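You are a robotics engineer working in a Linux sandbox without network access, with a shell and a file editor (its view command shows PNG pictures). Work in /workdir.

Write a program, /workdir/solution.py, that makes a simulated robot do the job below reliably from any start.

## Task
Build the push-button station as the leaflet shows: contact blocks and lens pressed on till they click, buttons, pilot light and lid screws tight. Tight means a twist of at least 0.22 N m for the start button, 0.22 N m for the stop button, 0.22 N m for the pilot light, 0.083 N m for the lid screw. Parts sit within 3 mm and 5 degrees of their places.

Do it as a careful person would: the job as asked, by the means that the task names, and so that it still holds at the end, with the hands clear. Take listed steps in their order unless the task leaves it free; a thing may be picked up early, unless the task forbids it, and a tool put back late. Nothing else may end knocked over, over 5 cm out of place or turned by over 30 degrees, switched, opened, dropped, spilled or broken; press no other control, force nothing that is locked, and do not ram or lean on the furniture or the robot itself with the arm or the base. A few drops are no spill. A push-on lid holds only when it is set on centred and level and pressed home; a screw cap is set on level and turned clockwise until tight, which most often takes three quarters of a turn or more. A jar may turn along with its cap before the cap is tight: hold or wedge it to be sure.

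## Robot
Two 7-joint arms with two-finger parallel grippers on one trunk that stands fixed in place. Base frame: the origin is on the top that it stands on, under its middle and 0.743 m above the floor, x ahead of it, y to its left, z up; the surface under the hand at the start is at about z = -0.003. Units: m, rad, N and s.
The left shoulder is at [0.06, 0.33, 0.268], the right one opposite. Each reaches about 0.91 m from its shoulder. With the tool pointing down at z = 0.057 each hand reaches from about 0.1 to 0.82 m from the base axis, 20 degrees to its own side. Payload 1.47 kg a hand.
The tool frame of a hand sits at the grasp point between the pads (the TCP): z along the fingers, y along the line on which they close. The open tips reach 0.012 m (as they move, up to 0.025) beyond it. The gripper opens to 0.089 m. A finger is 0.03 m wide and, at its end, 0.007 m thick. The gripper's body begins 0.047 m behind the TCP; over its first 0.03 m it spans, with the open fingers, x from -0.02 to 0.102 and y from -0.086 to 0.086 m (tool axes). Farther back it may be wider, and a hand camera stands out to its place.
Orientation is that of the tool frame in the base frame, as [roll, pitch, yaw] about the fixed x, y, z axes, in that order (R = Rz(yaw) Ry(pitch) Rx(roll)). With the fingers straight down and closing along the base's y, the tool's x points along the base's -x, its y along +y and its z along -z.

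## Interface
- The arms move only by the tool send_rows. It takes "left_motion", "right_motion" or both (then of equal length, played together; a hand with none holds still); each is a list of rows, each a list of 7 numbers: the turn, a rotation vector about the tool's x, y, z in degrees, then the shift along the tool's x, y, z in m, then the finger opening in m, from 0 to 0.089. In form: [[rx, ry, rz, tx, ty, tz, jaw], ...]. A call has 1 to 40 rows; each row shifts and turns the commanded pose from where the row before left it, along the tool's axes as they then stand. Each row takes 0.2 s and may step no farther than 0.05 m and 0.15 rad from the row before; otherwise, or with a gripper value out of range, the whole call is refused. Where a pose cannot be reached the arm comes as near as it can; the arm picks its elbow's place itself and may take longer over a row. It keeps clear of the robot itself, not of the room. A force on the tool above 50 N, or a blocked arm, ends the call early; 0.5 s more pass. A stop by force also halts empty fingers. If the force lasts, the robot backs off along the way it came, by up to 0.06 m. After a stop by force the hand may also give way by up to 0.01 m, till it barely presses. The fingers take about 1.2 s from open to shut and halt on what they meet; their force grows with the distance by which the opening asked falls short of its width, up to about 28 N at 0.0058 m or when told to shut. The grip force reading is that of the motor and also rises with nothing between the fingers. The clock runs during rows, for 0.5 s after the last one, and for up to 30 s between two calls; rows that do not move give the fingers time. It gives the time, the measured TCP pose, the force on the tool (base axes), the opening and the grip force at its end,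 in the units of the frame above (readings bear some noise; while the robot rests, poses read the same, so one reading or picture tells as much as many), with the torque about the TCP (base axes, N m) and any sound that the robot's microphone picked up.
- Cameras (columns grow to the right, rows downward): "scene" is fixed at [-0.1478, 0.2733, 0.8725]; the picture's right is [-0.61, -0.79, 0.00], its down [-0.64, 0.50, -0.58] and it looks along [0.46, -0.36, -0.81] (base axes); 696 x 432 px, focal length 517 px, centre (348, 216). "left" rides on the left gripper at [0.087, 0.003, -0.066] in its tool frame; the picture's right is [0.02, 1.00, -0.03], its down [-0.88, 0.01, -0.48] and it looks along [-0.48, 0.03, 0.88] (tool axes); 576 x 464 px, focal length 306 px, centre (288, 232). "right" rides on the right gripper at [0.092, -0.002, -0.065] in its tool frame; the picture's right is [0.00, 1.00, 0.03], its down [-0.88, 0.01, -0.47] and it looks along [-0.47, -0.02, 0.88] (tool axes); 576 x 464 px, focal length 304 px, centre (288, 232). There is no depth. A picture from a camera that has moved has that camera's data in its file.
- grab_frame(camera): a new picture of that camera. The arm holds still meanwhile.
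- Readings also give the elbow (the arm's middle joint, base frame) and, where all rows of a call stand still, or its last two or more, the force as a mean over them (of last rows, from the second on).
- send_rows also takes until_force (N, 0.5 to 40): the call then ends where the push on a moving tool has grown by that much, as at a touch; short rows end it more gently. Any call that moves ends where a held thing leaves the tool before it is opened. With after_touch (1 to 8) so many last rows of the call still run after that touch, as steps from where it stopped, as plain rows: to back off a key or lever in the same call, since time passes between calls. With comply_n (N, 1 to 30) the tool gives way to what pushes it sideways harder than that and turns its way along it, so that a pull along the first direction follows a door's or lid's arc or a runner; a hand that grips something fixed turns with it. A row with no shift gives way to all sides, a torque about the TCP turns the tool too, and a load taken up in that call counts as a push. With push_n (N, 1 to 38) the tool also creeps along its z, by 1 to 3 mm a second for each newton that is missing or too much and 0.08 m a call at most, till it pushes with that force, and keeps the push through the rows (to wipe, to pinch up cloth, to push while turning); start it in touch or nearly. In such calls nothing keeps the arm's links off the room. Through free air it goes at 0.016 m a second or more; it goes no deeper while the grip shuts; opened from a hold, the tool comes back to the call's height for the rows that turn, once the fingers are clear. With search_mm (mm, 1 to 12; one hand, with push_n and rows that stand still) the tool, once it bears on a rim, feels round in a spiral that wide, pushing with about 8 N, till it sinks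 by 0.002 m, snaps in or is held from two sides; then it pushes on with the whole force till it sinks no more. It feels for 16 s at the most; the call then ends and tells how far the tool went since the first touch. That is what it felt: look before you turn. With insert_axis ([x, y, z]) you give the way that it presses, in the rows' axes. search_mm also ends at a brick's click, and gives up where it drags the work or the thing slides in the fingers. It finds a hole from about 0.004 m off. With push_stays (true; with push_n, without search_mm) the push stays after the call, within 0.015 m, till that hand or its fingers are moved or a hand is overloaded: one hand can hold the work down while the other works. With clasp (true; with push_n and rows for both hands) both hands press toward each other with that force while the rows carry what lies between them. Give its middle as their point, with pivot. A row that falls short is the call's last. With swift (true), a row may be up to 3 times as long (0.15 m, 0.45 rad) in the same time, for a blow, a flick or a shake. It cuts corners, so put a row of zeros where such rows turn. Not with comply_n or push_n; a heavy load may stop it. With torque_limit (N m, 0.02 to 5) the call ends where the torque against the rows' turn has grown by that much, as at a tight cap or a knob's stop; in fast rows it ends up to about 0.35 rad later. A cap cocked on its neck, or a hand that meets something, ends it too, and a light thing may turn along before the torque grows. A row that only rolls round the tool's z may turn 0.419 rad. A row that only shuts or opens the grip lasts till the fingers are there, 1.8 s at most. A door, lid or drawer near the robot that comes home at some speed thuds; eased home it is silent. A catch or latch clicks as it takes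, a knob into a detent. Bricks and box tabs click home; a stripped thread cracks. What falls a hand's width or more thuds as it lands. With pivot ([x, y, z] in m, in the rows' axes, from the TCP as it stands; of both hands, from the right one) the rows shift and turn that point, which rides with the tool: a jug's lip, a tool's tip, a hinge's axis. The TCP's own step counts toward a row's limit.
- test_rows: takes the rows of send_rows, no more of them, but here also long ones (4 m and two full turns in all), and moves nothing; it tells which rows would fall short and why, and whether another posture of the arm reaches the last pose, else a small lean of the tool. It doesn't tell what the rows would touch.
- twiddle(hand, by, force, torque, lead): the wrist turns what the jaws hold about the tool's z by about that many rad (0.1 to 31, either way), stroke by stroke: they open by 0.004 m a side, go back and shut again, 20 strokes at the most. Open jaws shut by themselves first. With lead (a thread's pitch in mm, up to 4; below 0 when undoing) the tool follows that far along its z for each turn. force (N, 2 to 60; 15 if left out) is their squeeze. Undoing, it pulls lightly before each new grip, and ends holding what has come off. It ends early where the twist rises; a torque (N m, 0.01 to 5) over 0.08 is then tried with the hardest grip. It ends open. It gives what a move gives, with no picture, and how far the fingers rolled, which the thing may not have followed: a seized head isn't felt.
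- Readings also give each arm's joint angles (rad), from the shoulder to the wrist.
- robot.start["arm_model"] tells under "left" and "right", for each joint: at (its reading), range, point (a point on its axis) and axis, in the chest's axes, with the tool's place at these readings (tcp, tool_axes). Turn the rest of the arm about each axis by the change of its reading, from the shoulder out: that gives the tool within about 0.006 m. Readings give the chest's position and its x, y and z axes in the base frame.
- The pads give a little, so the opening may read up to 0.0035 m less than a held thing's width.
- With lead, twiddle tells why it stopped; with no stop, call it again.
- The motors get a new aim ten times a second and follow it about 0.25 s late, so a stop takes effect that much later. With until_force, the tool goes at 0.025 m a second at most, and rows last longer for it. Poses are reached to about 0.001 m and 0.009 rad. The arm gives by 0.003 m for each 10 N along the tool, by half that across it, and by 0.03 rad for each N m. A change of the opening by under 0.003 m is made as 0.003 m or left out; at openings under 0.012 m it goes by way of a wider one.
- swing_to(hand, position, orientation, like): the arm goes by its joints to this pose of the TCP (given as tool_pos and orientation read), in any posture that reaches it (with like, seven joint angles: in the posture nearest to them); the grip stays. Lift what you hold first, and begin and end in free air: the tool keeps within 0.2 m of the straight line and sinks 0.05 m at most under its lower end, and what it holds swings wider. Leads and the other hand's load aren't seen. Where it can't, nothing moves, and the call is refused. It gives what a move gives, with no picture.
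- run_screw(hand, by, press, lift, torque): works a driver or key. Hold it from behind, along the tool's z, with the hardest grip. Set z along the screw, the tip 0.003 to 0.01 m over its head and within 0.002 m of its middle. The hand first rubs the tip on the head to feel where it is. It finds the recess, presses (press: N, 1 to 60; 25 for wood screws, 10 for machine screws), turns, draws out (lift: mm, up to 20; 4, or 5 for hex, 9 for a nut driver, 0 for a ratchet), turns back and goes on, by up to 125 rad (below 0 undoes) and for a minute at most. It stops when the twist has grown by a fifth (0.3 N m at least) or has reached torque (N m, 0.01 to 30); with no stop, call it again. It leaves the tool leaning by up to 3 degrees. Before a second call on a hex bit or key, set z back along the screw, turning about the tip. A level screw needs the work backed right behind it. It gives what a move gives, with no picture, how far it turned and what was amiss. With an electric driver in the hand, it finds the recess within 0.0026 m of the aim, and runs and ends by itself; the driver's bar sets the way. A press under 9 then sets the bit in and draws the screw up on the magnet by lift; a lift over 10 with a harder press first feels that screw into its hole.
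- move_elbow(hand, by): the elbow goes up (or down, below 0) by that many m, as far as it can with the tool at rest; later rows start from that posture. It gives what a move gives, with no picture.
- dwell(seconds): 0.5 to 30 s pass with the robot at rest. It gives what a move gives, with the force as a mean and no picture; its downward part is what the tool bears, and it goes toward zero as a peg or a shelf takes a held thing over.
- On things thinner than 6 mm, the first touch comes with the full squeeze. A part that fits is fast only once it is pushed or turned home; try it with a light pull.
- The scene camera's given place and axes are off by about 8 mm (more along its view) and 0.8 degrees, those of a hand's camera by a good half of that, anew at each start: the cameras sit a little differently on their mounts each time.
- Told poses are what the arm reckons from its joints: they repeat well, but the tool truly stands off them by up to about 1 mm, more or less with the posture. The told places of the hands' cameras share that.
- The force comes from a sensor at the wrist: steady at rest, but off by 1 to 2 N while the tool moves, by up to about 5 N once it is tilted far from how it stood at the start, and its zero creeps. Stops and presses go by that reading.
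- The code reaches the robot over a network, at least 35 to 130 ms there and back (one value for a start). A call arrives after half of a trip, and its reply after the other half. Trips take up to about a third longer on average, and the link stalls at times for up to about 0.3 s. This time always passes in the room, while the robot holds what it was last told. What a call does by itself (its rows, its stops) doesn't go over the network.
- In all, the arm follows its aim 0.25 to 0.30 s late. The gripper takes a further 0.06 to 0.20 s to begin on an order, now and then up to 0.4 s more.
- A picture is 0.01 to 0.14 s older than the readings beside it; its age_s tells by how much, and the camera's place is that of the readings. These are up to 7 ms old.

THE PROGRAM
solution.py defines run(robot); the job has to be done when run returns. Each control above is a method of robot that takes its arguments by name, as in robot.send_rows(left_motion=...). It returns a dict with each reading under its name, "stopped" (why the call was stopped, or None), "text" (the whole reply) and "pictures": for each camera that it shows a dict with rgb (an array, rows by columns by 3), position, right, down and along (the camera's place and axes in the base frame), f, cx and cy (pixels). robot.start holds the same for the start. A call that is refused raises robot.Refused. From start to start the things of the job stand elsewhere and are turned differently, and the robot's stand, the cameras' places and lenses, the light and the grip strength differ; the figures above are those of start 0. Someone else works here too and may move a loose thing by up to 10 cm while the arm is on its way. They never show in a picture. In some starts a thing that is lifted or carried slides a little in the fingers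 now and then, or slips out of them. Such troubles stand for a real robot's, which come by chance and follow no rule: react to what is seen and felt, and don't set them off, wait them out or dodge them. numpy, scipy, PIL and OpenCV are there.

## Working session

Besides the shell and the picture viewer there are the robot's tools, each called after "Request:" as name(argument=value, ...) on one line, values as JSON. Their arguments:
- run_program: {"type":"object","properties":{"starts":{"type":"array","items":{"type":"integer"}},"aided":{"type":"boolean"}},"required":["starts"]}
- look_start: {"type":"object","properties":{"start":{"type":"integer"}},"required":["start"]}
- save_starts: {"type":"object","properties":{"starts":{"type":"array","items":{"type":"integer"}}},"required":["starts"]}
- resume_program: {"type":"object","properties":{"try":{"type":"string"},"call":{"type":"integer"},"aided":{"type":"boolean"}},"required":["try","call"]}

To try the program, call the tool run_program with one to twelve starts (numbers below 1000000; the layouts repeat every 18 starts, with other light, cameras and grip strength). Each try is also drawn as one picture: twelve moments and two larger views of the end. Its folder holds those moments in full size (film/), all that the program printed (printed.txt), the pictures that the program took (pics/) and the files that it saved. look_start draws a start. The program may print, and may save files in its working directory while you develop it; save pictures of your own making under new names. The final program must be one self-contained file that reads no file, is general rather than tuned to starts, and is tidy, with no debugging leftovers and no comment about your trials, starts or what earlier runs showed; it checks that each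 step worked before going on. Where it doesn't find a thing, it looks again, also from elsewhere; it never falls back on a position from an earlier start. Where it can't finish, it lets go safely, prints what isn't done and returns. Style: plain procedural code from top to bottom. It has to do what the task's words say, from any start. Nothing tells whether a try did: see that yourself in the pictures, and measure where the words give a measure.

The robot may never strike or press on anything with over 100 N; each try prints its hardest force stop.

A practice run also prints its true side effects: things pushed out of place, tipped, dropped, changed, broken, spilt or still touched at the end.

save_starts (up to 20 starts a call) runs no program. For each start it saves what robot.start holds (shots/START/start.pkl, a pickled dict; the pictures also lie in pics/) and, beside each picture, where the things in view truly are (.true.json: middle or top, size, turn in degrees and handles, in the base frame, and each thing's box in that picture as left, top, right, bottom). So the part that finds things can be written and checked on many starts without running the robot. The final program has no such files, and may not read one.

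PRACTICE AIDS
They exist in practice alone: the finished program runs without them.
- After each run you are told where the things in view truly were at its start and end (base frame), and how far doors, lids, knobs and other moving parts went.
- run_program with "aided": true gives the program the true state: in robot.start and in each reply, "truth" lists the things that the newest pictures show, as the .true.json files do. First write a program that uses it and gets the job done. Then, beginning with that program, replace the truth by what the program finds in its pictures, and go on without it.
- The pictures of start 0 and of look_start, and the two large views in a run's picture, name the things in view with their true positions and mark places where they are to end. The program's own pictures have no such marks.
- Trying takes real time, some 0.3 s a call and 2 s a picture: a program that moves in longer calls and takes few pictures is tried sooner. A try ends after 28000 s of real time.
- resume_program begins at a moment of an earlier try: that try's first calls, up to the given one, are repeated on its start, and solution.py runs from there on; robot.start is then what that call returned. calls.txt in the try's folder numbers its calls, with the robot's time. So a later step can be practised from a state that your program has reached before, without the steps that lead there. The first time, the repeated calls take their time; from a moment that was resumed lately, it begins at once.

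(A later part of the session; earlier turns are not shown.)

View /workdir/v/a.png

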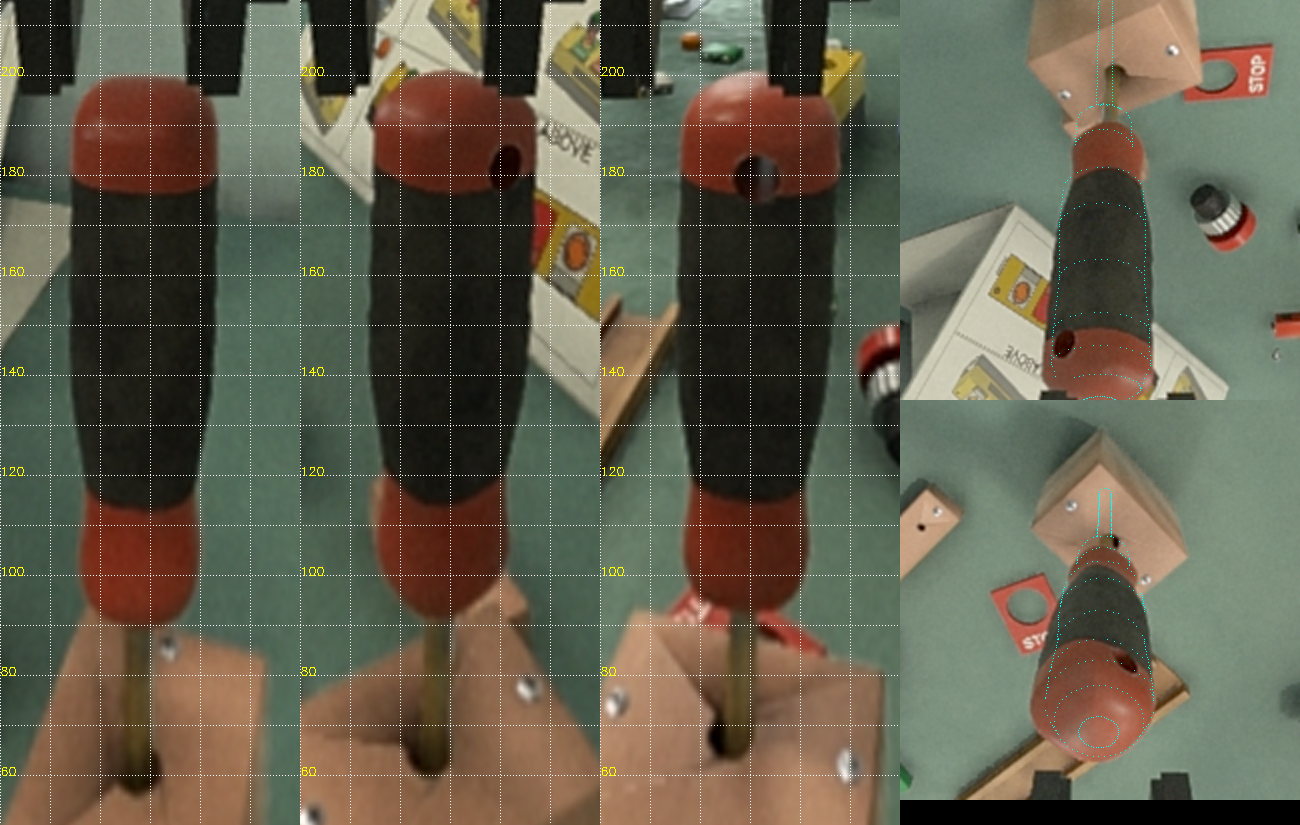

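```bash
cd /workdir && ls -la . src dev && wc -l src/* dev/*.py && cat mk.sh lg.sh lq.sh
```

```text
.:
total 128
drwxr-xr-x 10 agent agent  4096 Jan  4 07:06 .
drwxr-xr-x 22 root  root   4096 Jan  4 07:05 ..
drwxr-xr-x  2 agent agent  4096 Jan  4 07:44 dev
-rwxr-xr-x  1 agent agent   255 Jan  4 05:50 lg.sh
-rwxr-xr-x  1 agent agent   268 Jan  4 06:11 lq.sh
-rwxr-xr-x  1 agent agent    80 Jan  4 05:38 mk.sh
drwxr-xr-x  3 agent agent  4096 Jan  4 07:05 old
drwxr-xr-x  2 agent agent  4096 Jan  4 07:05 pics
drwxr-xr-x 44 agent agent  4096 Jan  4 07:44 runs
drwxr-xr-x 20 agent agent  4096 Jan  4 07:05 shots
-rw-r--r--  1 agent agent 72680 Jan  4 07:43 solution.py
drwxr-xr-x  2 agent agent  4096 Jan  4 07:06 src
drwxr-xr-x  3 agent agent  4096 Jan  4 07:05 start0
drwxr-xr-x  2 agent agent  4096 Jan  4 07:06 v

dev:
total 17140
drwxr-xr-x  2 agent agent    4096 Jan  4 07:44 .
drwxr-xr-x 10 agent agent    4096 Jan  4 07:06 ..
-rw-r--r--  1 agent agent    1453 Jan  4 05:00 c1.pkl
-rw-r--r--  1 agent agent    1156 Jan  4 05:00 c1.py
-rw-r--r--  1 agent agent    1853 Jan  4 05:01 c2.pkl
-rw-r--r--  1 agent agent    1316 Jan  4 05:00 c2.py
-rw-r--r--  1 agent agent    2835 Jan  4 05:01 c3.pkl
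-rw-r--r--  1 agent agent    1933 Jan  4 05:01 c3.py
-rw-r--r--  1 agent agent    1262 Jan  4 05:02 c4.py
-rw-r--r--  1 agent agent     978 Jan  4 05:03 c5.py
-rw-r--r--  1 agent agent    3183 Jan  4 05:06 c6.py
-rw-r--r--  1 agent agent    1672 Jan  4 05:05 c7.py
-rw-r--r--  1 agent agent     758 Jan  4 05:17 e1.py
-rw-r--r--  1 agent agent     287 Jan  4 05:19 e2.py
-rw-r--r--  1 agent agent     201 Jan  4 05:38 e3.py
-rw-r--r--  1 agent agent     558 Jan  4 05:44 e4.py
-rw-r--r--  1 agent agent    1760 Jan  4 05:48 e5.py
-rw-r--r--  1 agent agent    2665 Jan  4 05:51 e6.py
-rw-r--r--  1 agent agent     476 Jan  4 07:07 e7.py
-rw-r--r--  1 agent agent     330 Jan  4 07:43 e8.py
-rw-r--r--  1 agent agent    1965 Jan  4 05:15 hooks0.py
-rw-r--r--  1 agent agent    2676 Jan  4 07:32 hooks_log.py
-rw-r--r--  1 agent agent    2858 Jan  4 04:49 kin0.py
-rw-r--r--  1 agent agent    2384 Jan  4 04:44 lib0.py
-rw-r--r--  1 agent agent     293 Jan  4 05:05 m0.pkl
-rw-r--r--  1 agent agent     293 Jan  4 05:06 m0b.pkl
-rw-r--r--  1 agent agent     923 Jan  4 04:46 mont.py
-rw-r--r--  1 agent agent    1176 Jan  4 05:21 o1.py
-rw-r--r--  1 agent agent     763 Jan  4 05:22 o2.py
-rw-r--r--  1 agent agent    1780 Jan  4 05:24 o3.py
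-rw-r--r--  1 agent agent     748 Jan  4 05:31 o4.py
-rw-r--r--  1 agent agent    3003 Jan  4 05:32 o5.py
-rw-r--r--  1 agent agent    1122 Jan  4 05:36 o6.py
-rw-r--r--  1 agent agent     580 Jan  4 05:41 o7.py
-rw-r--r--  1 agent agent    1743 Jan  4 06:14 o8.py
-rw-r--r--  1 agent agent    2101 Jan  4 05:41 off.py
-rw-r--r--  1 agent agent    5551 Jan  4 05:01 p1_geom.py
-rw-r--r--  1 agent agent    9467 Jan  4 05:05 p3_vision.py
-rw-r--r--  1 agent agent 2884555 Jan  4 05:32 s0.pkl
-rw-r--r--  1 agent agent 2884555 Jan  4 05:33 s1.pkl
-rw-r--r--  1 agent agent 2884555 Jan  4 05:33 s11.pkl
-rw-r--r--  1 agent agent 2884555 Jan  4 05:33 s2.pkl
-rw-r--r--  1 agent agent 2884555 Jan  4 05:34 s3.pkl
-rw-r--r--  1 agent agent 2884555 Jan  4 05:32 s7.pkl
-rw-r--r--  1 agent agent     587 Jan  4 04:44 t1.py
-rw-r--r--  1 agent agent    1169 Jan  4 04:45 t2.py
-rw-r--r--  1 agent agent    1695 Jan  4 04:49 t3.py
-rw-r--r--  1 agent agent    1132 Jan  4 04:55 t4.py
-rw-r--r--  1 agent agent     710 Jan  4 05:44 t5.py
-rw-r--r--  1 agent agent     692 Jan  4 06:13 t6.py
-rw-r--r--  1 agent agent    1023 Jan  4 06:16 t7.py
-rw-r--r--  1 agent agent    1443 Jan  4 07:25 t8.py
-rw-r--r--  1 agent agent    1063 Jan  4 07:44 t9.py
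-rw-r--r--  1 agent agent   10622 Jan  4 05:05 vis_dev.py
-rw-r--r--  1 agent agent     720 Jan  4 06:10 vw.py
-rw-r--r--  1 agent agent    2742 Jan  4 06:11 x.py

src:
total 88
drwxr-xr-x  2 agent agent  4096 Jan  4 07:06 .
drwxr-xr-x 10 agent agent  4096 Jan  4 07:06 ..
-rw-r--r--  1 agent agent  8337 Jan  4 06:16 p1_geom.py
-rw-r--r--  1 agent agent  5125 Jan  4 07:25 p2_parts.py
-rw-r--r--  1 agent agent 13514 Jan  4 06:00 p3_vision.py
-rw-r--r--  1 agent agent 13092 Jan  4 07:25 p4_motion.py
-rw-r--r--  1 agent agent 16253 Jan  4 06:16 p5_survey.py
-rw-r--r--  1 agent agent 10611 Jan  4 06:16 p6_handle.py
   186 src/p1_geom.py
    99 src/p2_parts.py
   253 src/p3_vision.py
   280 src/p4_motion.py
   342 src/p5_survey.py
   226 src/p6_handle.py
    16 dev/c1.py
    22 dev/c2.py
    34 dev/c3.py
    20 dev/c4.py
    18 dev/c5.py
    45 dev/c6.py
    26 dev/c7.py
    17 dev/e1.py
    11 dev/e2.py
     8 dev/e3.py
    13 dev/e4.py
    33 dev/e5.py
    42 dev/e6.py
    12 dev/e7.py
     8 dev/e8.py
    42 dev/hooks0.py
    41 dev/hooks_log.py
    57 dev/kin0.py
    53 dev/lib0.py
    16 dev/mont.py
    21 dev/o1.py
    14 dev/o2.py
    32 dev/o3.py
    14 dev/o4.py
    45 dev/o5.py
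    23 dev/o6.py
    13 dev/o7.py
    24 dev/o8.py
    42 dev/off.py
   132 dev/p1_geom.py
   194 dev/p3_vision.py
    12 dev/t1.py
    29 dev/t2.py
    28 dev/t3.py
    19 dev/t4.py
    11 dev/t5.py
     9 dev/t6.py
    13 dev/t7.py
    16 dev/t8.py
    14 dev/t9.py
   184 dev/vis_dev.py
    12 dev/vw.py
    43 dev/x.py
  2864 total
#!/bin/bash
cd /workdir; cat src/p[1-9]*.py dev/hooks_log.py "$@" > solution.py
#!/bin/bash
# compact log view: lg.sh run [from] [to]
sed -n "${2:-1},${3:-\$}p" /workdir/runs/$1/log.txt | sed -E "s/send_rows/sr/; s/'until_force'/uf/; s/\{\} //; s/ q \[[^]]*\]//; s/np.float64//g; s/\{'position[^}]*\} //; s/, /,/g" | cut -c1-${W:-230}
#!/bin/bash
W=330 /workdir/lg.sh "$@" | sed -E 's/ T \[[^]]*\]//' | grep -v -E "swing_to [lr]|^[0-9]+ [0-9./]+ sr . [0-9]+ \[[^]]*\] F \[-?0\.[0-9],-?0\.[0-9],-?0\.[0-9]\] w [0-9.]+ g [0-9.]+$" | awk '/^   # [-0-9.]+ \[/{printf "%s",$0; next}{printf "\n%s",$0}'; echo
```

```bash
cd /workdir && cat src/p1_geom.py src/p2_parts.py
```

```text
"""Builds the push-button station of the leaflet with two arms and their hand cameras."""
import cv2
import numpy as np
from scipy.spatial.transform import Rotation

MM = 0.001
EX, EY, EZ = np.eye(3)
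HANDS = ("left", "right")
COLOURS = ("table", "red", "green", "blue", "white", "black", "yellow", "amber", "wood", "metal", "any")
HUES = {"red": (-35, 25, 0.4), "amber": (-80, -36, 0.45), "yellow": (-100, -66, 0.5), "green": (-175, -115, 0.35),
        "blue": (90, 150, 0.3), "wood": (-90, -20, 0.25)}
OPEN = 0.089
CELL, MAP_CORNER, MAP_SIZE = 0.002, np.array([-0.15, -0.9]), (640, 900)
LAYERS = np.r_[0:0.06:0.005, 0.06:0.32:0.015]
LEAST_MARK = {"base": 0.17, "lid": 0.22}
ON_TABLE = (0.01, 0.01, 0.0003, 0.003, 0.003, 0.3)
KINDS = (["base", "lid"] + [f"{colour} block" for colour in ("green", "green", "red", "red", "white", "blue")]
         + ["black grommet", "white grommet", "green plate", "red plate", "white plate", "start button",
            "pilot button", "stop button", "screw", "screw", "lens"])
S = {}


# ---------------------------------------------------------------- geometry

def unit(v):
    v = np.asarray(v, float)
    return v / (np.linalg.norm(v, axis=-1, keepdims=True) + 1e-12)


def norm(v):
    return np.linalg.norm(v, axis=-1)


def vec(x, y, z):
    return np.array([x, y, z], float)


def spin(vector):
    return Rotation.from_rotvec(vector).as_matrix()


def turn(axis, degrees):
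    return spin(unit(axis) * np.radians(degrees))


def rotvec(R):
    return Rotation.from_matrix(R).as_rotvec()


def angle_between(a, b):
    return np.degrees(np.arccos(np.clip(unit(a) @ unit(b), -1, 1)))


def heading(v):
    return np.degrees(np.arctan2(v[1], v[0]))


def pointing_down(azimuth, lean=0.0):
    """Tool axes with the camera's side toward the azimuth; a positive lean raises the camera."""
    return turn(EZ, azimuth) @ np.diag([1.0, -1.0, -1.0]) @ turn(EY, lean)


def lattice(axes, spans, step):
    ticks = [np.arange(-(span // step), span // step + 1) * step for span in spans]
    return np.stack(np.meshgrid(*ticks), -1).reshape(-1, len(spans)) @ np.array(axes)


# ---------------------------------------------------------------- shapes, in mm
# A piece has convex solids (planes), edge samples and skin samples. An edge sample holds its
# point, its tangent, the normals of the two faces that meet there and a flag for edges seen
# only as an outline. A skin sample holds its point, its normal and its colour.

def edge_line(a, b, n1, n2, smooth=0, gap=1.5):
    a, b = np.asarray(a, float), np.asarray(b, float)
    count = int(np.clip(round(norm(b - a) / gap), 2, 50))
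    at = (np.arange(count)[:, None] + 0.5) / count
    return np.hstack([a + at * (b - a), np.tile(np.r_[unit(b - a), n1, n2, smooth], (count, 1))])


def spread(low, high, gap=3.5):
    count = int(np.ceil(abs(high - low) / gap))
    return low + (high - low) * (np.arange(count) + 0.5) / max(count, 1)


def box(x0, x1, y0, y1, z0, z1, colour="any", fillet=0.0):
    ends = np.array([sorted((x0, x1)), sorted((y0, y1)), sorted((z0, z1))], float)
    axes = np.eye(3)
    planes = [np.r_[axes[i] * (2 * k - 1), ends[i, k] * (2 * k - 1) - 0.3 * fillet] for i in range(3) for k in (0, 1)]
    edges, skin = [], []
    for i in range(3):
        j, k = (i + 1) % 3, (i + 2) % 3
        face = np.stack(np.meshgrid(spread(*ends[j]), spread(*ends[k])), -1).reshape(-1, 2) @ axes[[j, k]]
        for u in (0, 1):
            tail = np.r_[axes[i] * (2 * u - 1), COLOURS.index(colour)]
            skin.append(np.c_[face + axes[i] * ends[i, u], np.tile(tail, (len(face), 1))])
        for u, v in ((0, 0), (0, 1), (1, 0), (1, 1)):
            n1, n2 = axes[j] * (2 * u - 1), axes[k] * (2 * v - 1)
            corner = axes[j] * ends[j, u] + axes[k] * ends[k, v] - fillet * (n1 + n2)
            a, b = corner + axes[i] * (ends[i, 0] + fillet), corner + axes[i] * (ends[i, 1] - fillet)
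            fan = [n1 * np.cos(w) + n2 * np.sin(w) for w in np.linspace(0, np.pi / 2, 4 if fillet else 2)]
            for m1, m2 in zip(fan, fan[1:]):
                edges.append(edge_line(a + fillet * unit(m1 + m2), b + fillet * unit(m1 + m2), m1, m2, fillet > 0))
    return [np.array(planes)], np.vstack(edges), np.vstack(skin)


def ring(radius, centre, normal=EZ):
    """A circle drawn on a flat face, such as the rim of a hole."""
    u = unit(np.cross(normal, EY if abs(normal[1]) < 0.5 else EX))
    v = np.cross(normal, u)
    a = np.linspace(0, 2 * np.pi, 16 if radius < 5 else 48, endpoint=False)[:, None]
    out, along = np.cos(a) * u + np.sin(a) * v, np.cos(a) * v - np.sin(a) * u
    edges = np.hstack([centre + radius * out, along, np.tile(np.r_[normal, normal, 0], (len(a), 1))])
    return [], edges, np.zeros((0, 7))


def lathe(profile, colour="any", x=0.0, y=0.0):
    """A turned body; the profile lists (radius, height) from the foot's rim to the top's rim."""
    path = np.array([(0, profile[0][1])] + list(profile) + [(0, profile[-1][1])], float)
    step = np.diff(path, axis=0)
    slope = unit(np.c_[step[:, 1], -step[:, 0]])
    count = 24 if path[:, 0].max() < 5 else 48
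    a = np.linspace(0, 2 * np.pi, count, endpoint=False)
    out, centre = np.c_[np.cos(a), np.sin(a), 0 * a], vec(x, y, 0)
    normals = [out * n[0] + EZ * n[1] for n in slope]
    solids, edges, skin = [], [], []
    for i, n in enumerate(normals):
        for share in spread(0, 1, 3 / norm(step[i])):
            r, z = path[i] + share * step[i]
            skin.append(np.c_[centre + out * r + EZ * z, n, 0 * a + COLOURS.index(colour)][::2 if r > 6 else 4])
        foot, top = (centre + out * r + EZ * z for r, z in path[i:i + 2])
        if i > 0:
            edges.append(np.c_[foot, np.cross(EZ, out), normals[i - 1], n, 0 * a])
        if step[i, 1] > 0:
            n1, n2 = n @ turn(EZ, 180 / count), n @ turn(EZ, -180 / count)
            edges += [edge_line(foot[k], top[k], n1[k], n2[k], 1) for k in range(count)]
            sides = np.c_[n, np.sum(n * foot, 1) - 0.02 * path[i, 0]][::count // 12]
            solids.append(np.vstack([sides, np.r_[EZ, path[i + 1, 1]], np.r_[-EZ, -path[i, 1]]]))
    return solids, np.vstack(edges), np.vstack(skin)


def join(pieces, spots=()):
    """Joins pieces into a shape in metres; spots of (centre, radius, colour) repaint its skin."""
    solids = [solid for piece in pieces for solid in piece[0]]
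    edges, skin = (np.vstack([piece[k] for piece in pieces]) for k in (1, 2))
    shape = {"planes": np.vstack(solids) * [1, 1, 1, MM], "first": np.cumsum([0] + [len(s) for s in solids[:-1]])}
    for a, b in ((6, 9), (9, 6)):
        edges = edges[~inside(shape, (edges[:, :3] + 0.1 * edges[:, a:a + 3] - 0.02 * edges[:, b:b + 3]) * MM)]
    skin = skin[~inside(shape, (skin[:, :3] + 0.5 * skin[:, 3:6]) * MM)]
    for centre, radius, colour in spots:
        skin[norm(skin[:, :3] - centre) < radius, 6] = COLOURS.index(colour)
    shape.update(P=edges[:, :3] * MM, T=edges[:, 3:6], A=edges[:, 6:9], B=edges[:, 9:12], smooth=edges[:, 12] > 0,
                 skin=skin[:, :3] * MM, normal=skin[:, 3:6], colour=skin[:, 6].astype(int))
    points = np.vstack([shape["P"], shape["skin"]])
    shape["cloud"] = points[np.unique(np.round(points / (1.5 * MM)), axis=0, return_index=True)[1]]
    shape["middle"] = (points.min(0) + points.max(0)) / 2
    return shape


def inside(shape, points, margin=0.0):
    height = points @ shape["planes"][:, :3].T - shape["planes"][:, 3]
    return (np.maximum.reduceat(height, shape["first"], axis=1) < margin).any(1)


def hidden(shape, points, eye, margin=-0.15 * MM):
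    """Which points the shape hides from the eye; all in the shape's frame."""
    normals = shape["planes"][:, :3].T
    room = shape["planes"][:, 3] + margin - points @ normals
    rate = (eye - points) @ normals
    rate[np.abs(rate) < 1e-9] = 1e-9
    t = room / rate
    enter = np.maximum.reduceat(np.where(rate < 0, t, 0), shape["first"], axis=1)
    leave = np.minimum.reduceat(np.where(rate > 0, t, 1), shape["first"], axis=1)
    return (leave > np.maximum(enter, 0)).any(1)


def to_world(body, points):
    return points * body.get("scale", S["scale"]) @ body["R"].T + body["t"]


def to_body(body, points):
    return (points - body["t"]) @ body["R"] / body.get("scale", S["scale"])


def middle(body):
    return to_world(body, body["shape"]["middle"])


# ---------------------------------------------------------------- the kit at scale 1
# Each part stands upright on its origin; +y is the back of the station.

def base_shape():
    pieces = [box(-100, 100, -29, 29, 0.5, 3.6, "black"), box(-100, 100, -29, -26.1, 3.6, 24, "black"),
              box(-100, 100, 26.1, 29, 3.6, 24, "black")]
    for k in (-1, 1):
        ends = (k * 100, k * 97.1)
        pieces += [box(*ends, -26.1, -18.2, 3.6, 24, "black"), box(*ends, 0.2, 26.1, 3.6, 24, "black"),
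                   box(*ends, -18.2, 0.2, 3.6, 8, "black"), box(k * 84, k * 96, 13, 25, 3.6, 55, "black"),
                   ring(2, vec(k * 90, 19, 55)), box(k * 77.2, k * 87.1, -25.35, -23.2, 3.6, 28, "black")]
        pieces += [lathe([(1.4, 3.6), (1.4, 11)], "black", 26 * i - 65, 4 + k * 11) for i in range(6)]
    return join(pieces)


def lid_shape():
    pieces = [box(-100, 100, -29.1, 29.1, 0, 33.9, "yellow", 2)] + [ring(2.5, vec(x, 19, 33.9)) for x in (-90, 90)]
    for x in (-52, 0, 52):
        pieces += [lathe([(12.9, 33.9), (12.9, 36.4)], "yellow", x, 4), ring(10.9, vec(x, 4, 36.4))]
    holes = [(vec(x, 4, 36.4), 11.5, "any") for x in (-52, 0, 52)]
    return join(pieces, holes + [(vec(x, -29, 17), 12, "any") for x in range(-50, 51, 10)])


def block_shape(colour):
    pieces = [box(-5.7, 5.7, -17.9, 17.9, 0, 33, colour), box(-2.8, 2.8, -2.8, 2.8, 33, 37, "black")]
    spots = []
    for k in (-1, 1):
        pieces += [ring(2, vec(0, k * 11, 0), -EZ), ring(3.2, vec(0, k * 11.6, 33))]
        spots += [(vec(0, k * 11, 0), 3, "any"), (vec(0, k * 11.6, 33), 4.5, "any"), (vec(0, k * 19.5, 25), 6, "any")]
    return join(pieces, spots)


def grommet_shape(colour):
    return join([box(k * 1.9, k * 7, -11.9, 11.9, 0, 18, colour, 1) for k in (1, -1)]
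                + [box(-1.9, 1.9, -8.7, 8.7, 1, 16.5, "any")])


def plate_shape(colour):
    return join([box(-18, 18, -31.2, 16.8, 0, 4, colour), ring(13.1, 4 * EZ)],
                [(4 * EZ, 14, "any"), (4 * EZ, 9, "table")] + [(vec(x, -24, 4), 5.5, "any") for x in range(-12, 13, 4)])


def button_shape(collar, *head):
    return join([lathe([(10.5, 0), (10.5, 13.3)], "black"), lathe([(15.5, 13.3), (15.5, 25.2)], collar), *head])


def kit_shapes():
    shapes = {"base": base_shape(), "lid": lid_shape(),
              "start button": button_shape("metal", lathe([(12, 25.2), (12, 30.5), (10.5, 31.5)], "green")),
              "pilot button": button_shape("black", lathe([(7, 25.2), (7, 32), (5.5, 33)], "white")),
              "stop button": button_shape("metal", lathe([(9, 25.2), (9, 31)], "black"),
                                          lathe([(19, 31), (19, 41), (15.5, 44.8), (8, 47)], "red")),
              "lens": join([lathe([(12, 0), (12, 11.7), (7.5, 14.4)], "amber")]),
              "screw": join([lathe([(1.5, 0), (2.2, 1), (2.2, 14)], "metal"),
                             lathe([(4.6, 14), (4.6, 16.6), (3, 17.6)], "metal")])}
    shapes.update({f"{colour} block": block_shape(colour) for colour in ("green", "red", "white", "blue")})
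    shapes.update({f"{colour} plate": plate_shape(colour) for colour in ("green", "red", "white")})
    shapes.update({f"{colour} grommet": grommet_shape(colour) for colour in ("black", "white")})
    return shapes


def grip_faces(kind, up):
    """Where the pads may bear: the closing axis, the width, and the face's half length, foot and top."""
    flats = {"base": [(EY, 58, 30, 2, 24)], "lid": [(EY, 58.2, 30, 2, 32)],
             "block": [(EX, 11.4, 17.9, 0, 33), (EY, 35.8, 5.7, 0, 33)],
             "grommet": [(EX, 14, 11, 1, 17), (EY, 23.8, 6, 1, 17)], "plate": [(EX, 36, 20, 0, 4), (EY, 48, 17, 0, 4)]}
    rounds = {"stop button": (38, 2, 31, 41), "button": (31, 2, 13.3, 25.2), "lens": (24, 2, 0, 11.7),
              "screw": (9.3, 1.5, 14, 16.6)}
    if family(kind) in flats:
        return flats[family(kind)]
    axes = [turn(EZ, k)[:, 0] for k in range(0, 180, 15)] if abs(up[2]) > 0.9 else [unit(np.cross(EZ, up))]
    return [(axis, *(rounds.get(kind) or rounds[family(kind)])) for axis in axes]


def is_round(kind):
    return family(kind) in ("button", "lens", "screw")


def resting_ways(kind):
    """The turns from upright in which a part can lie on the table, the likeliest first."""
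    flat, side, over = turn(EY, 90), turn(EX, 90), turn(EY, 180)
    ways = {"block": [flat, np.eye(3), side], "screw": [turn(EY, 80)], "stop button": [turn(EY, 80), np.eye(3)],
            "button": [np.eye(3), flat, over], "grommet": [np.eye(3), flat, side], "plate": [np.eye(3), over],
            "lens": [np.eye(3), flat, over], "lid": [np.eye(3)], "base": [np.eye(3)]}
    return ways.get(kind) or ways[family(kind)]


def family(kind):
    return kind.split()[-1]


def resting(kind, R, place):
    """A body of this kind with these axes that lies on the table with its middle over the place."""
    body = {"kind": kind, "shape": S["shapes"][kind], "R": R, "t": np.zeros(3)}
    foot = 0 if R[2, 2] > 0.999 else to_world(body, body["shape"]["cloud"])[:, 2].min()
    body["t"] = vec(*(place[:2] - middle(body)[:2]), S["table"] - foot)
    return body
```

```bash
cd /workdir && cat src/p3_vision.py
```

```text
# ---------------------------------------------------------------- pictures

def pad_tip(jaw):
    """How far the pads reach beyond the tool point; the fingers swing on links."""
    return -0.0361 + np.sqrt(0.0602 ** 2 - (min(jaw, OPEN) / 2 - 0.007) ** 2)


def finger_solids(jaw):
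    w, t = jaw / MM / 2, pad_tip(jaw) / MM
    return join([box(-16.5, 16.5, k * (w - 0.6), k * (w + 8), t - 45, t + 1.5) for k in (1, -1)]
                + [box(-9, 9, k * w, k * (w + 15), t - 45, t - 13) for k in (1, -1)]
                + [box(-19, 19, k * (w - 3), k * (w + 32), t - 90, t - 36) for k in (1, -1)])


def finger_body(view):
    """The sharp edges of the fingers that stand in a hand's picture."""
    w, t = view["jaw"] / MM / 2, pad_tip(view["jaw"]) / MM
    solids, edges = [], []
    for k in (1, -1):
        out, pad = k * EY, k * (w + 0.12)
        edges += [edge_line((-11, pad, t), (11, pad, t), -out, EZ, gap=0.6),
                  edge_line((-14.6, pad, t - 35), (-14.6, pad, t - 3), -out, -EX, gap=1),
                  edge_line((14.6, pad, t - 35), (14.6, pad, t - 3), -out, EX, gap=2),
                  edge_line((15.7, k * (w + 7.05), t - 13), (15.7, k * (w + 7.05), t - 1.5), out, EX, gap=0.5),
                  edge_line((15.7, k * (w + 2.17), t - 35), (15.7, k * (w + 2.17), t - 2), -out, EX, gap=2),
                  edge_line((15.7, k * (w + 3.2), t - 0.9), (15.7, k * (w + 6.2), t - 0.9), EZ, EX, gap=0.3)]
        solids += box(-14, 14, k * (w + 0.5), k * (w + 6.5), t - 45, t - 0.8)[0]
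    shape = join([(solids, np.vstack(edges), np.zeros((0, 7)))])
    return {"kind": "fingers", "shape": shape, "R": view["R"], "t": view["p"], "scale": 1.0}


def make_view(picture, hand, pose, jaw):
    """A hand's picture with its camera and the fingers that stand in it."""
    axes = spin(rotvec(np.array([picture["right"], picture["down"], picture["along"]]).T))
    view = {"rgb": np.ascontiguousarray(picture["rgb"], np.uint8), "hand": hand, "jaw": jaw, "p": pose[0], "R": pose[1],
            "f": picture["f"], "mid": np.array([picture["cx"], picture["cy"]]) - 0.5,
            "told": (np.array(picture["position"], float), axes), "fingers": finger_solids(jaw)}
    view["soft"] = cv2.GaussianBlur(view["rgb"].astype(np.float32), (0, 0), 0.6)
    set_mount(view, S["mount"][hand])
    return view


def set_mount(view, error):
    place, axes = view["told"]
    view["c"], view["C"] = place + axes @ error[:3], axes @ spin(error[3:])


def project(view, points):
    local = (points - view["c"]) @ view["C"]
    return local[..., :2] / np.maximum(local[..., 2:], 1e-3) * view["f"] + view["mid"]


def sample(image, pixels, mode=cv2.INTER_LINEAR):
    """The image at these pixels; any number of them in any arrangement."""
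    flat = pixels.reshape(-1, 2).astype(np.float32)
    grid = np.resize(flat, (len(flat) // 1024 + 1, 1024, 2))
    values = cv2.remap(image, grid, None, mode, borderMode=cv2.BORDER_REPLICATE)
    return values.reshape((-1,) + image.shape[2:])[:len(flat)].reshape(pixels.shape[:-1] + image.shape[2:])


def in_picture(view, points, border=5):
    pixels = project(view, points)
    return ((pixels > border) & (pixels < np.array(view["rgb"].shape[1::-1]) - 1 - border)).all(-1)


def unblocked(view, points, others=()):
    """Which points lie in the picture and behind neither the fingers nor the other bodies."""
    seen = in_picture(view, points)
    seen &= ~hidden(view["fingers"], (points - view["p"]) @ view["R"], (view["c"] - view["p"]) @ view["R"])
    for other in others:
        seen &= ~hidden(other["shape"], to_body(other, points), to_body(other, view["c"]), 0.3 * MM)
    return seen


def tones(view):
    """Per pixel: red over green, blue over green and brightness, as logarithms."""
    light = np.log(cv2.GaussianBlur(view["soft"], (0, 0), 0.6) + 6)
    return np.dstack([light[..., 0] - light[..., 1], light[..., 2] - light[..., 1], light.mean(2)])


def bit(colour):
    return 1 << COLOURS.index(colour)


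def paint(view):
    """Per pixel, one bit for each colour that it could be; the bare table serves as the standard."""
    if "paint" in view:
        return view["paint"]
    tone = tones(view) - np.r_[S["tint"][view["hand"]], 0].astype(np.float32)
    off_table = norm(tone[..., :2])
    tone[..., 2] -= np.median(tone[..., 2][off_table < max(0.06, np.percentile(off_table, 3))])
    a, b, light = tone[..., 0] - 0.15, tone[..., 1] - 0.04, tone[..., 2]
    strength, hue = np.hypot(a, b), np.degrees(np.arctan2(b, a))
    table = (off_table < 0.075) & (light > -0.9) & (light < 0.4)
    rules = {"table": table, "any": strength >= 0, "white": (strength < 0.16) & (light > -0.15) & ~table,
             "black": (strength < 0.2) & (light < -0.2) & ~table | (light < -1.1), "metal": (strength < 0.16) & ~table}
    for colour, (low, high, least) in HUES.items():
        rules[colour] = (hue > low) & (hue < high) & (strength > least)
    view["paint"] = sum(mask.astype(np.uint16) * bit(colour) for colour, mask in rules.items()) * beside_fingers(view)
    return view["paint"]


def beside_fingers(view):
    height, width = view["rgb"].shape[:2]
    pixels = np.dstack(np.meshgrid(np.arange(3, width, 6), np.arange(3, height, 6))).reshape(-1, 2)
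    far = np.c_[(pixels - view["mid"]) / view["f"], np.ones(len(pixels))] @ view["C"].T * 0.3 + view["c"]
    covered = hidden(view["fingers"], (far - view["p"]) @ view["R"], (view["c"] - view["p"]) @ view["R"])
    return cv2.resize(np.uint8(~covered).reshape(-1, len(range(3, width, 6))), (width, height))


# ---------------------------------------------------------------- fitting shapes to pictures

def edge_samples(body, view, others=(), outline=False, most=1500):
    """The body's edge samples that the camera sees: points, pixels and normals in the picture."""
    shape, eye = body["shape"], to_body(body, view["c"])
    ray = unit(eye - shape["P"])
    a, b = np.sum(ray * shape["A"], 1), np.sum(ray * shape["B"], 1)
    index = np.flatnonzero(np.where(shape["smooth"] | outline, a * b < 0, np.maximum(a, b) > 0.05))
    index = index[::len(index) // most + 1]
    index = index[~hidden(shape, shape["P"][index], eye)]
    points = to_world(body, shape["P"][index])
    seen = in_picture(view, points) if body["kind"] == "fingers" else unblocked(view, points, others)
    index, points = index[seen], points[seen]
    pixels = project(view, points)
    along = unit(project(view, points + 1e-4 * shape["T"][index] @ body["R"].T) - pixels)
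    return points, pixels, along[:, ::-1] * [1, -1]


def skin_samples(body, view, others=(), most=300):
    """The body's coloured skin samples that the camera sees: points, colour bits and weights."""
    shape, eye = body["shape"], to_body(body, view["c"])
    facing = np.sum(unit(eye - shape["skin"]) * shape["normal"], 1)
    index = np.flatnonzero((facing > 0.3) & (shape["colour"] != COLOURS.index("any")))
    index = index[::len(index) // most + 1]
    index = index[~hidden(shape, shape["skin"][index], eye)]
    index = index[unblocked(view, to_world(body, shape["skin"][index]), others)]
    colour = shape["colour"][index]
    weight = facing[index] / np.sqrt(np.bincount(colour, facing[index])[colour])
    return to_world(body, shape["skin"][index]), 1 << colour, weight / (weight.sum() + 1e-9)


def colour_scores(view, skin, shifts):
    """The share of the skin samples that meet their colour after each of the shifts."""
    points, bits, weight = skin
    return (sample(paint(view), project(view, points + shifts[:, None]), cv2.INTER_NEAREST) & bits > 0) @ weight


def edge_scores(view, points, normal, shifts, blur):
    """How well the edge samples meet the picture's edges, in place and direction, after each shift."""
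    if blur not in view:
        soft = cv2.GaussianBlur(view["soft"], (0, 0), blur)
        gx, gy = (cv2.Sobel(soft, cv2.CV_32F, k, 1 - k) * (blur + 0.5) / 8 for k in (1, 0))
        field = np.dstack([np.sum(gx * gx - gy * gy, 2), np.sum(2 * gx * gy, 2)])
        strength = np.sqrt(norm(field))[..., None] + 1e-6
        view[blur] = field / (strength * (strength + 12))
    field = sample(view[blur], project(view, points + shifts[:, None]))
    double = np.c_[normal[:, 0] ** 2 - normal[:, 1] ** 2, 2 * normal[:, 0] * normal[:, 1]]
    return np.maximum(np.sum(field * double, 2), -0.1).sum(1) / (len(points) + 3)


def edge_terms(body, view, reach, others=(), outline=False):
    """Per sample: its point, the offset (px) of the nearest edge, a weight, and d(offset)/d(point)."""
    points, pixels, normal = edge_samples(body, view, others, outline)
    steps = np.arange(-2 * reach - 2, 2 * reach + 3) * 0.5
    line = pixels[:, None] + steps[:, None] * normal[:, None]
    profile = sum(sample(view["soft"], line + k * normal[:, None, ::-1] * [1, -1]) for k in (-1, 0, 1)) / 3
    slope, steps = norm(profile[:, 2:] - profile[:, :-2]), steps[2:-2]
    peak = (slope[:, 1:-1] >= slope[:, 2:]) & (slope[:, 1:-1] > slope[:, :-2])
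    merit = np.sqrt(slope[:, 1:-1]) * peak / (1 + (1.5 * steps / reach) ** 2)
    best, rows = merit.argmax(1), np.arange(len(points))
    a, b, c = (slope[rows, best + k] for k in range(3))
    offset = steps[best] + 0.25 * np.clip((a - c) / np.minimum(a - 2 * b + c, -1e-6), -1, 1)
    weight = np.clip((b - 2) / 10, 0, 1) * peak.any(1) / (1 + (offset / (0.2 * reach + 0.1)) ** 2)
    local = (points - view["c"]) @ view["C"]
    rate = np.c_[normal, -np.sum(normal * local[:, :2], 1) / local[:, 2]] * (view["f"] / local[:, 2:]) @ view["C"].T
    return points, offset, weight, rate


def refine(body, views, freedom, others=(), frame=np.eye(3), reaches=(4, 3, 2, 2, 1)):
    """A copy of the body fitted to the views; freedom is its leeway along and about the frame's axes."""
    body, stiffness, total = dict(body), np.diag(2 / np.square(freedom)), np.zeros(6)
    for reach in reaches:
        hessian, gradient, centre = stiffness.copy(), -stiffness @ total, middle(body)
        for view in views:
            points, offset, weight, rate = edge_terms(body, view, reach, others)
            jacobian = np.c_[rate @ frame, np.cross(points - centre, rate) @ frame]
            hessian += jacobian.T @ (jacobian * weight[:, None])
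            gradient += jacobian.T @ (weight * offset)
        step = np.linalg.solve(hessian, gradient)
        total += step
        change = spin(frame @ step[3:])
        body["t"], body["R"] = centre + frame @ step[:3] + change @ (body["t"] - centre), change @ body["R"]
    return body


def judge(body, views, others=()):
    """From 0 to 1: how well the body's edges and colours agree with the views."""
    marks = [0.0]
    for view in views:
        weight = edge_terms(body, view, 3, others)[2]
        colour = colour_scores(view, skin_samples(body, view, others), np.zeros((1, 3)))[0]
        marks.append(weight.sum() / (len(weight) + 3) * colour)
    return sum(marks) / max(len(views), 1)


def best_shift(body, views, shifts, blur, others=()):
    """The shift after which the body agrees best with the views, and how well."""
    score = np.zeros(len(shifts))
    for view in views:
        points, _, normal = edge_samples(body, view, others, most=120)
        colour = colour_scores(view, skin_samples(body, view, others, 80), shifts)
        score += (edge_scores(view, points, normal, shifts, blur) + 0.3) * colour
    return shifts[score.argmax()], score.max()


def rough_mount(hand, views):
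    """Finds the camera's true seat from where its own fingers stand in the pictures."""
    error = np.zeros(6)
    for span, step, blur in ((0.012, 0.001, 2.0), (0.0015, 0.0003, 1.0)):
        shifts = lattice(np.diag([1, 1, 1.6]), [span] * 3, step)
        score = 0
        for view in views:
            set_mount(view, error)
            points, _, normal = edge_samples(finger_body(view), view, most=200)
            score = score + edge_scores(view, points, normal, -shifts @ view["C"].T, blur)
        error[:3] += shifts[score.argmax()]
    S["mount"][hand] = error


def fine_mount(hand, views, bodies, reaches=(4, 4, 3, 3, 3, 2, 2, 2, 1, 1)):
    """Fits the camera's seat, the kit's scale and the poses of upright bodies to the hand's views."""
    size, views = 7 + 4 * len(bodies), [view for view in views if view["hand"] == hand]
    fingers = [finger_body(view) for view in views]
    for reach in reaches:
        hessian, gradient = np.diag([1e4] * 6 + [10.0] * (size - 6)), np.zeros(size)
        for view, own in zip(views, fingers):
            for k, body in enumerate(bodies + [own]):
                points, offset, weight, rate = edge_terms(body, view, reach)
                jacobian = np.zeros((len(points), size))
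                jacobian[:, :6] = -np.c_[rate @ view["C"], np.cross(points - view["c"], rate) @ view["C"]]
                if body is not own:
                    arm = points - body["t"]
                    jacobian[:, 6] = np.sum(rate * arm, 1) / S["scale"]
                    jacobian[:, 7 + 4 * k:11 + 4 * k] = np.c_[rate, np.cross(arm, rate)[:, 2]]
                hessian += jacobian.T @ (jacobian * weight[:, None])
                gradient += jacobian.T @ (weight * offset)
        step = np.linalg.solve(hessian, gradient)
        S["mount"][hand], S["scale"] = S["mount"][hand] + step[:6], S["scale"] + step[6]
        for body, change in zip(bodies, step[7:].reshape(-1, 4)):
            body["t"], body["R"] = body["t"] + change[:3], spin(EZ * change[3]) @ body["R"]
        for view in views:
            set_mount(view, S["mount"][hand])
```

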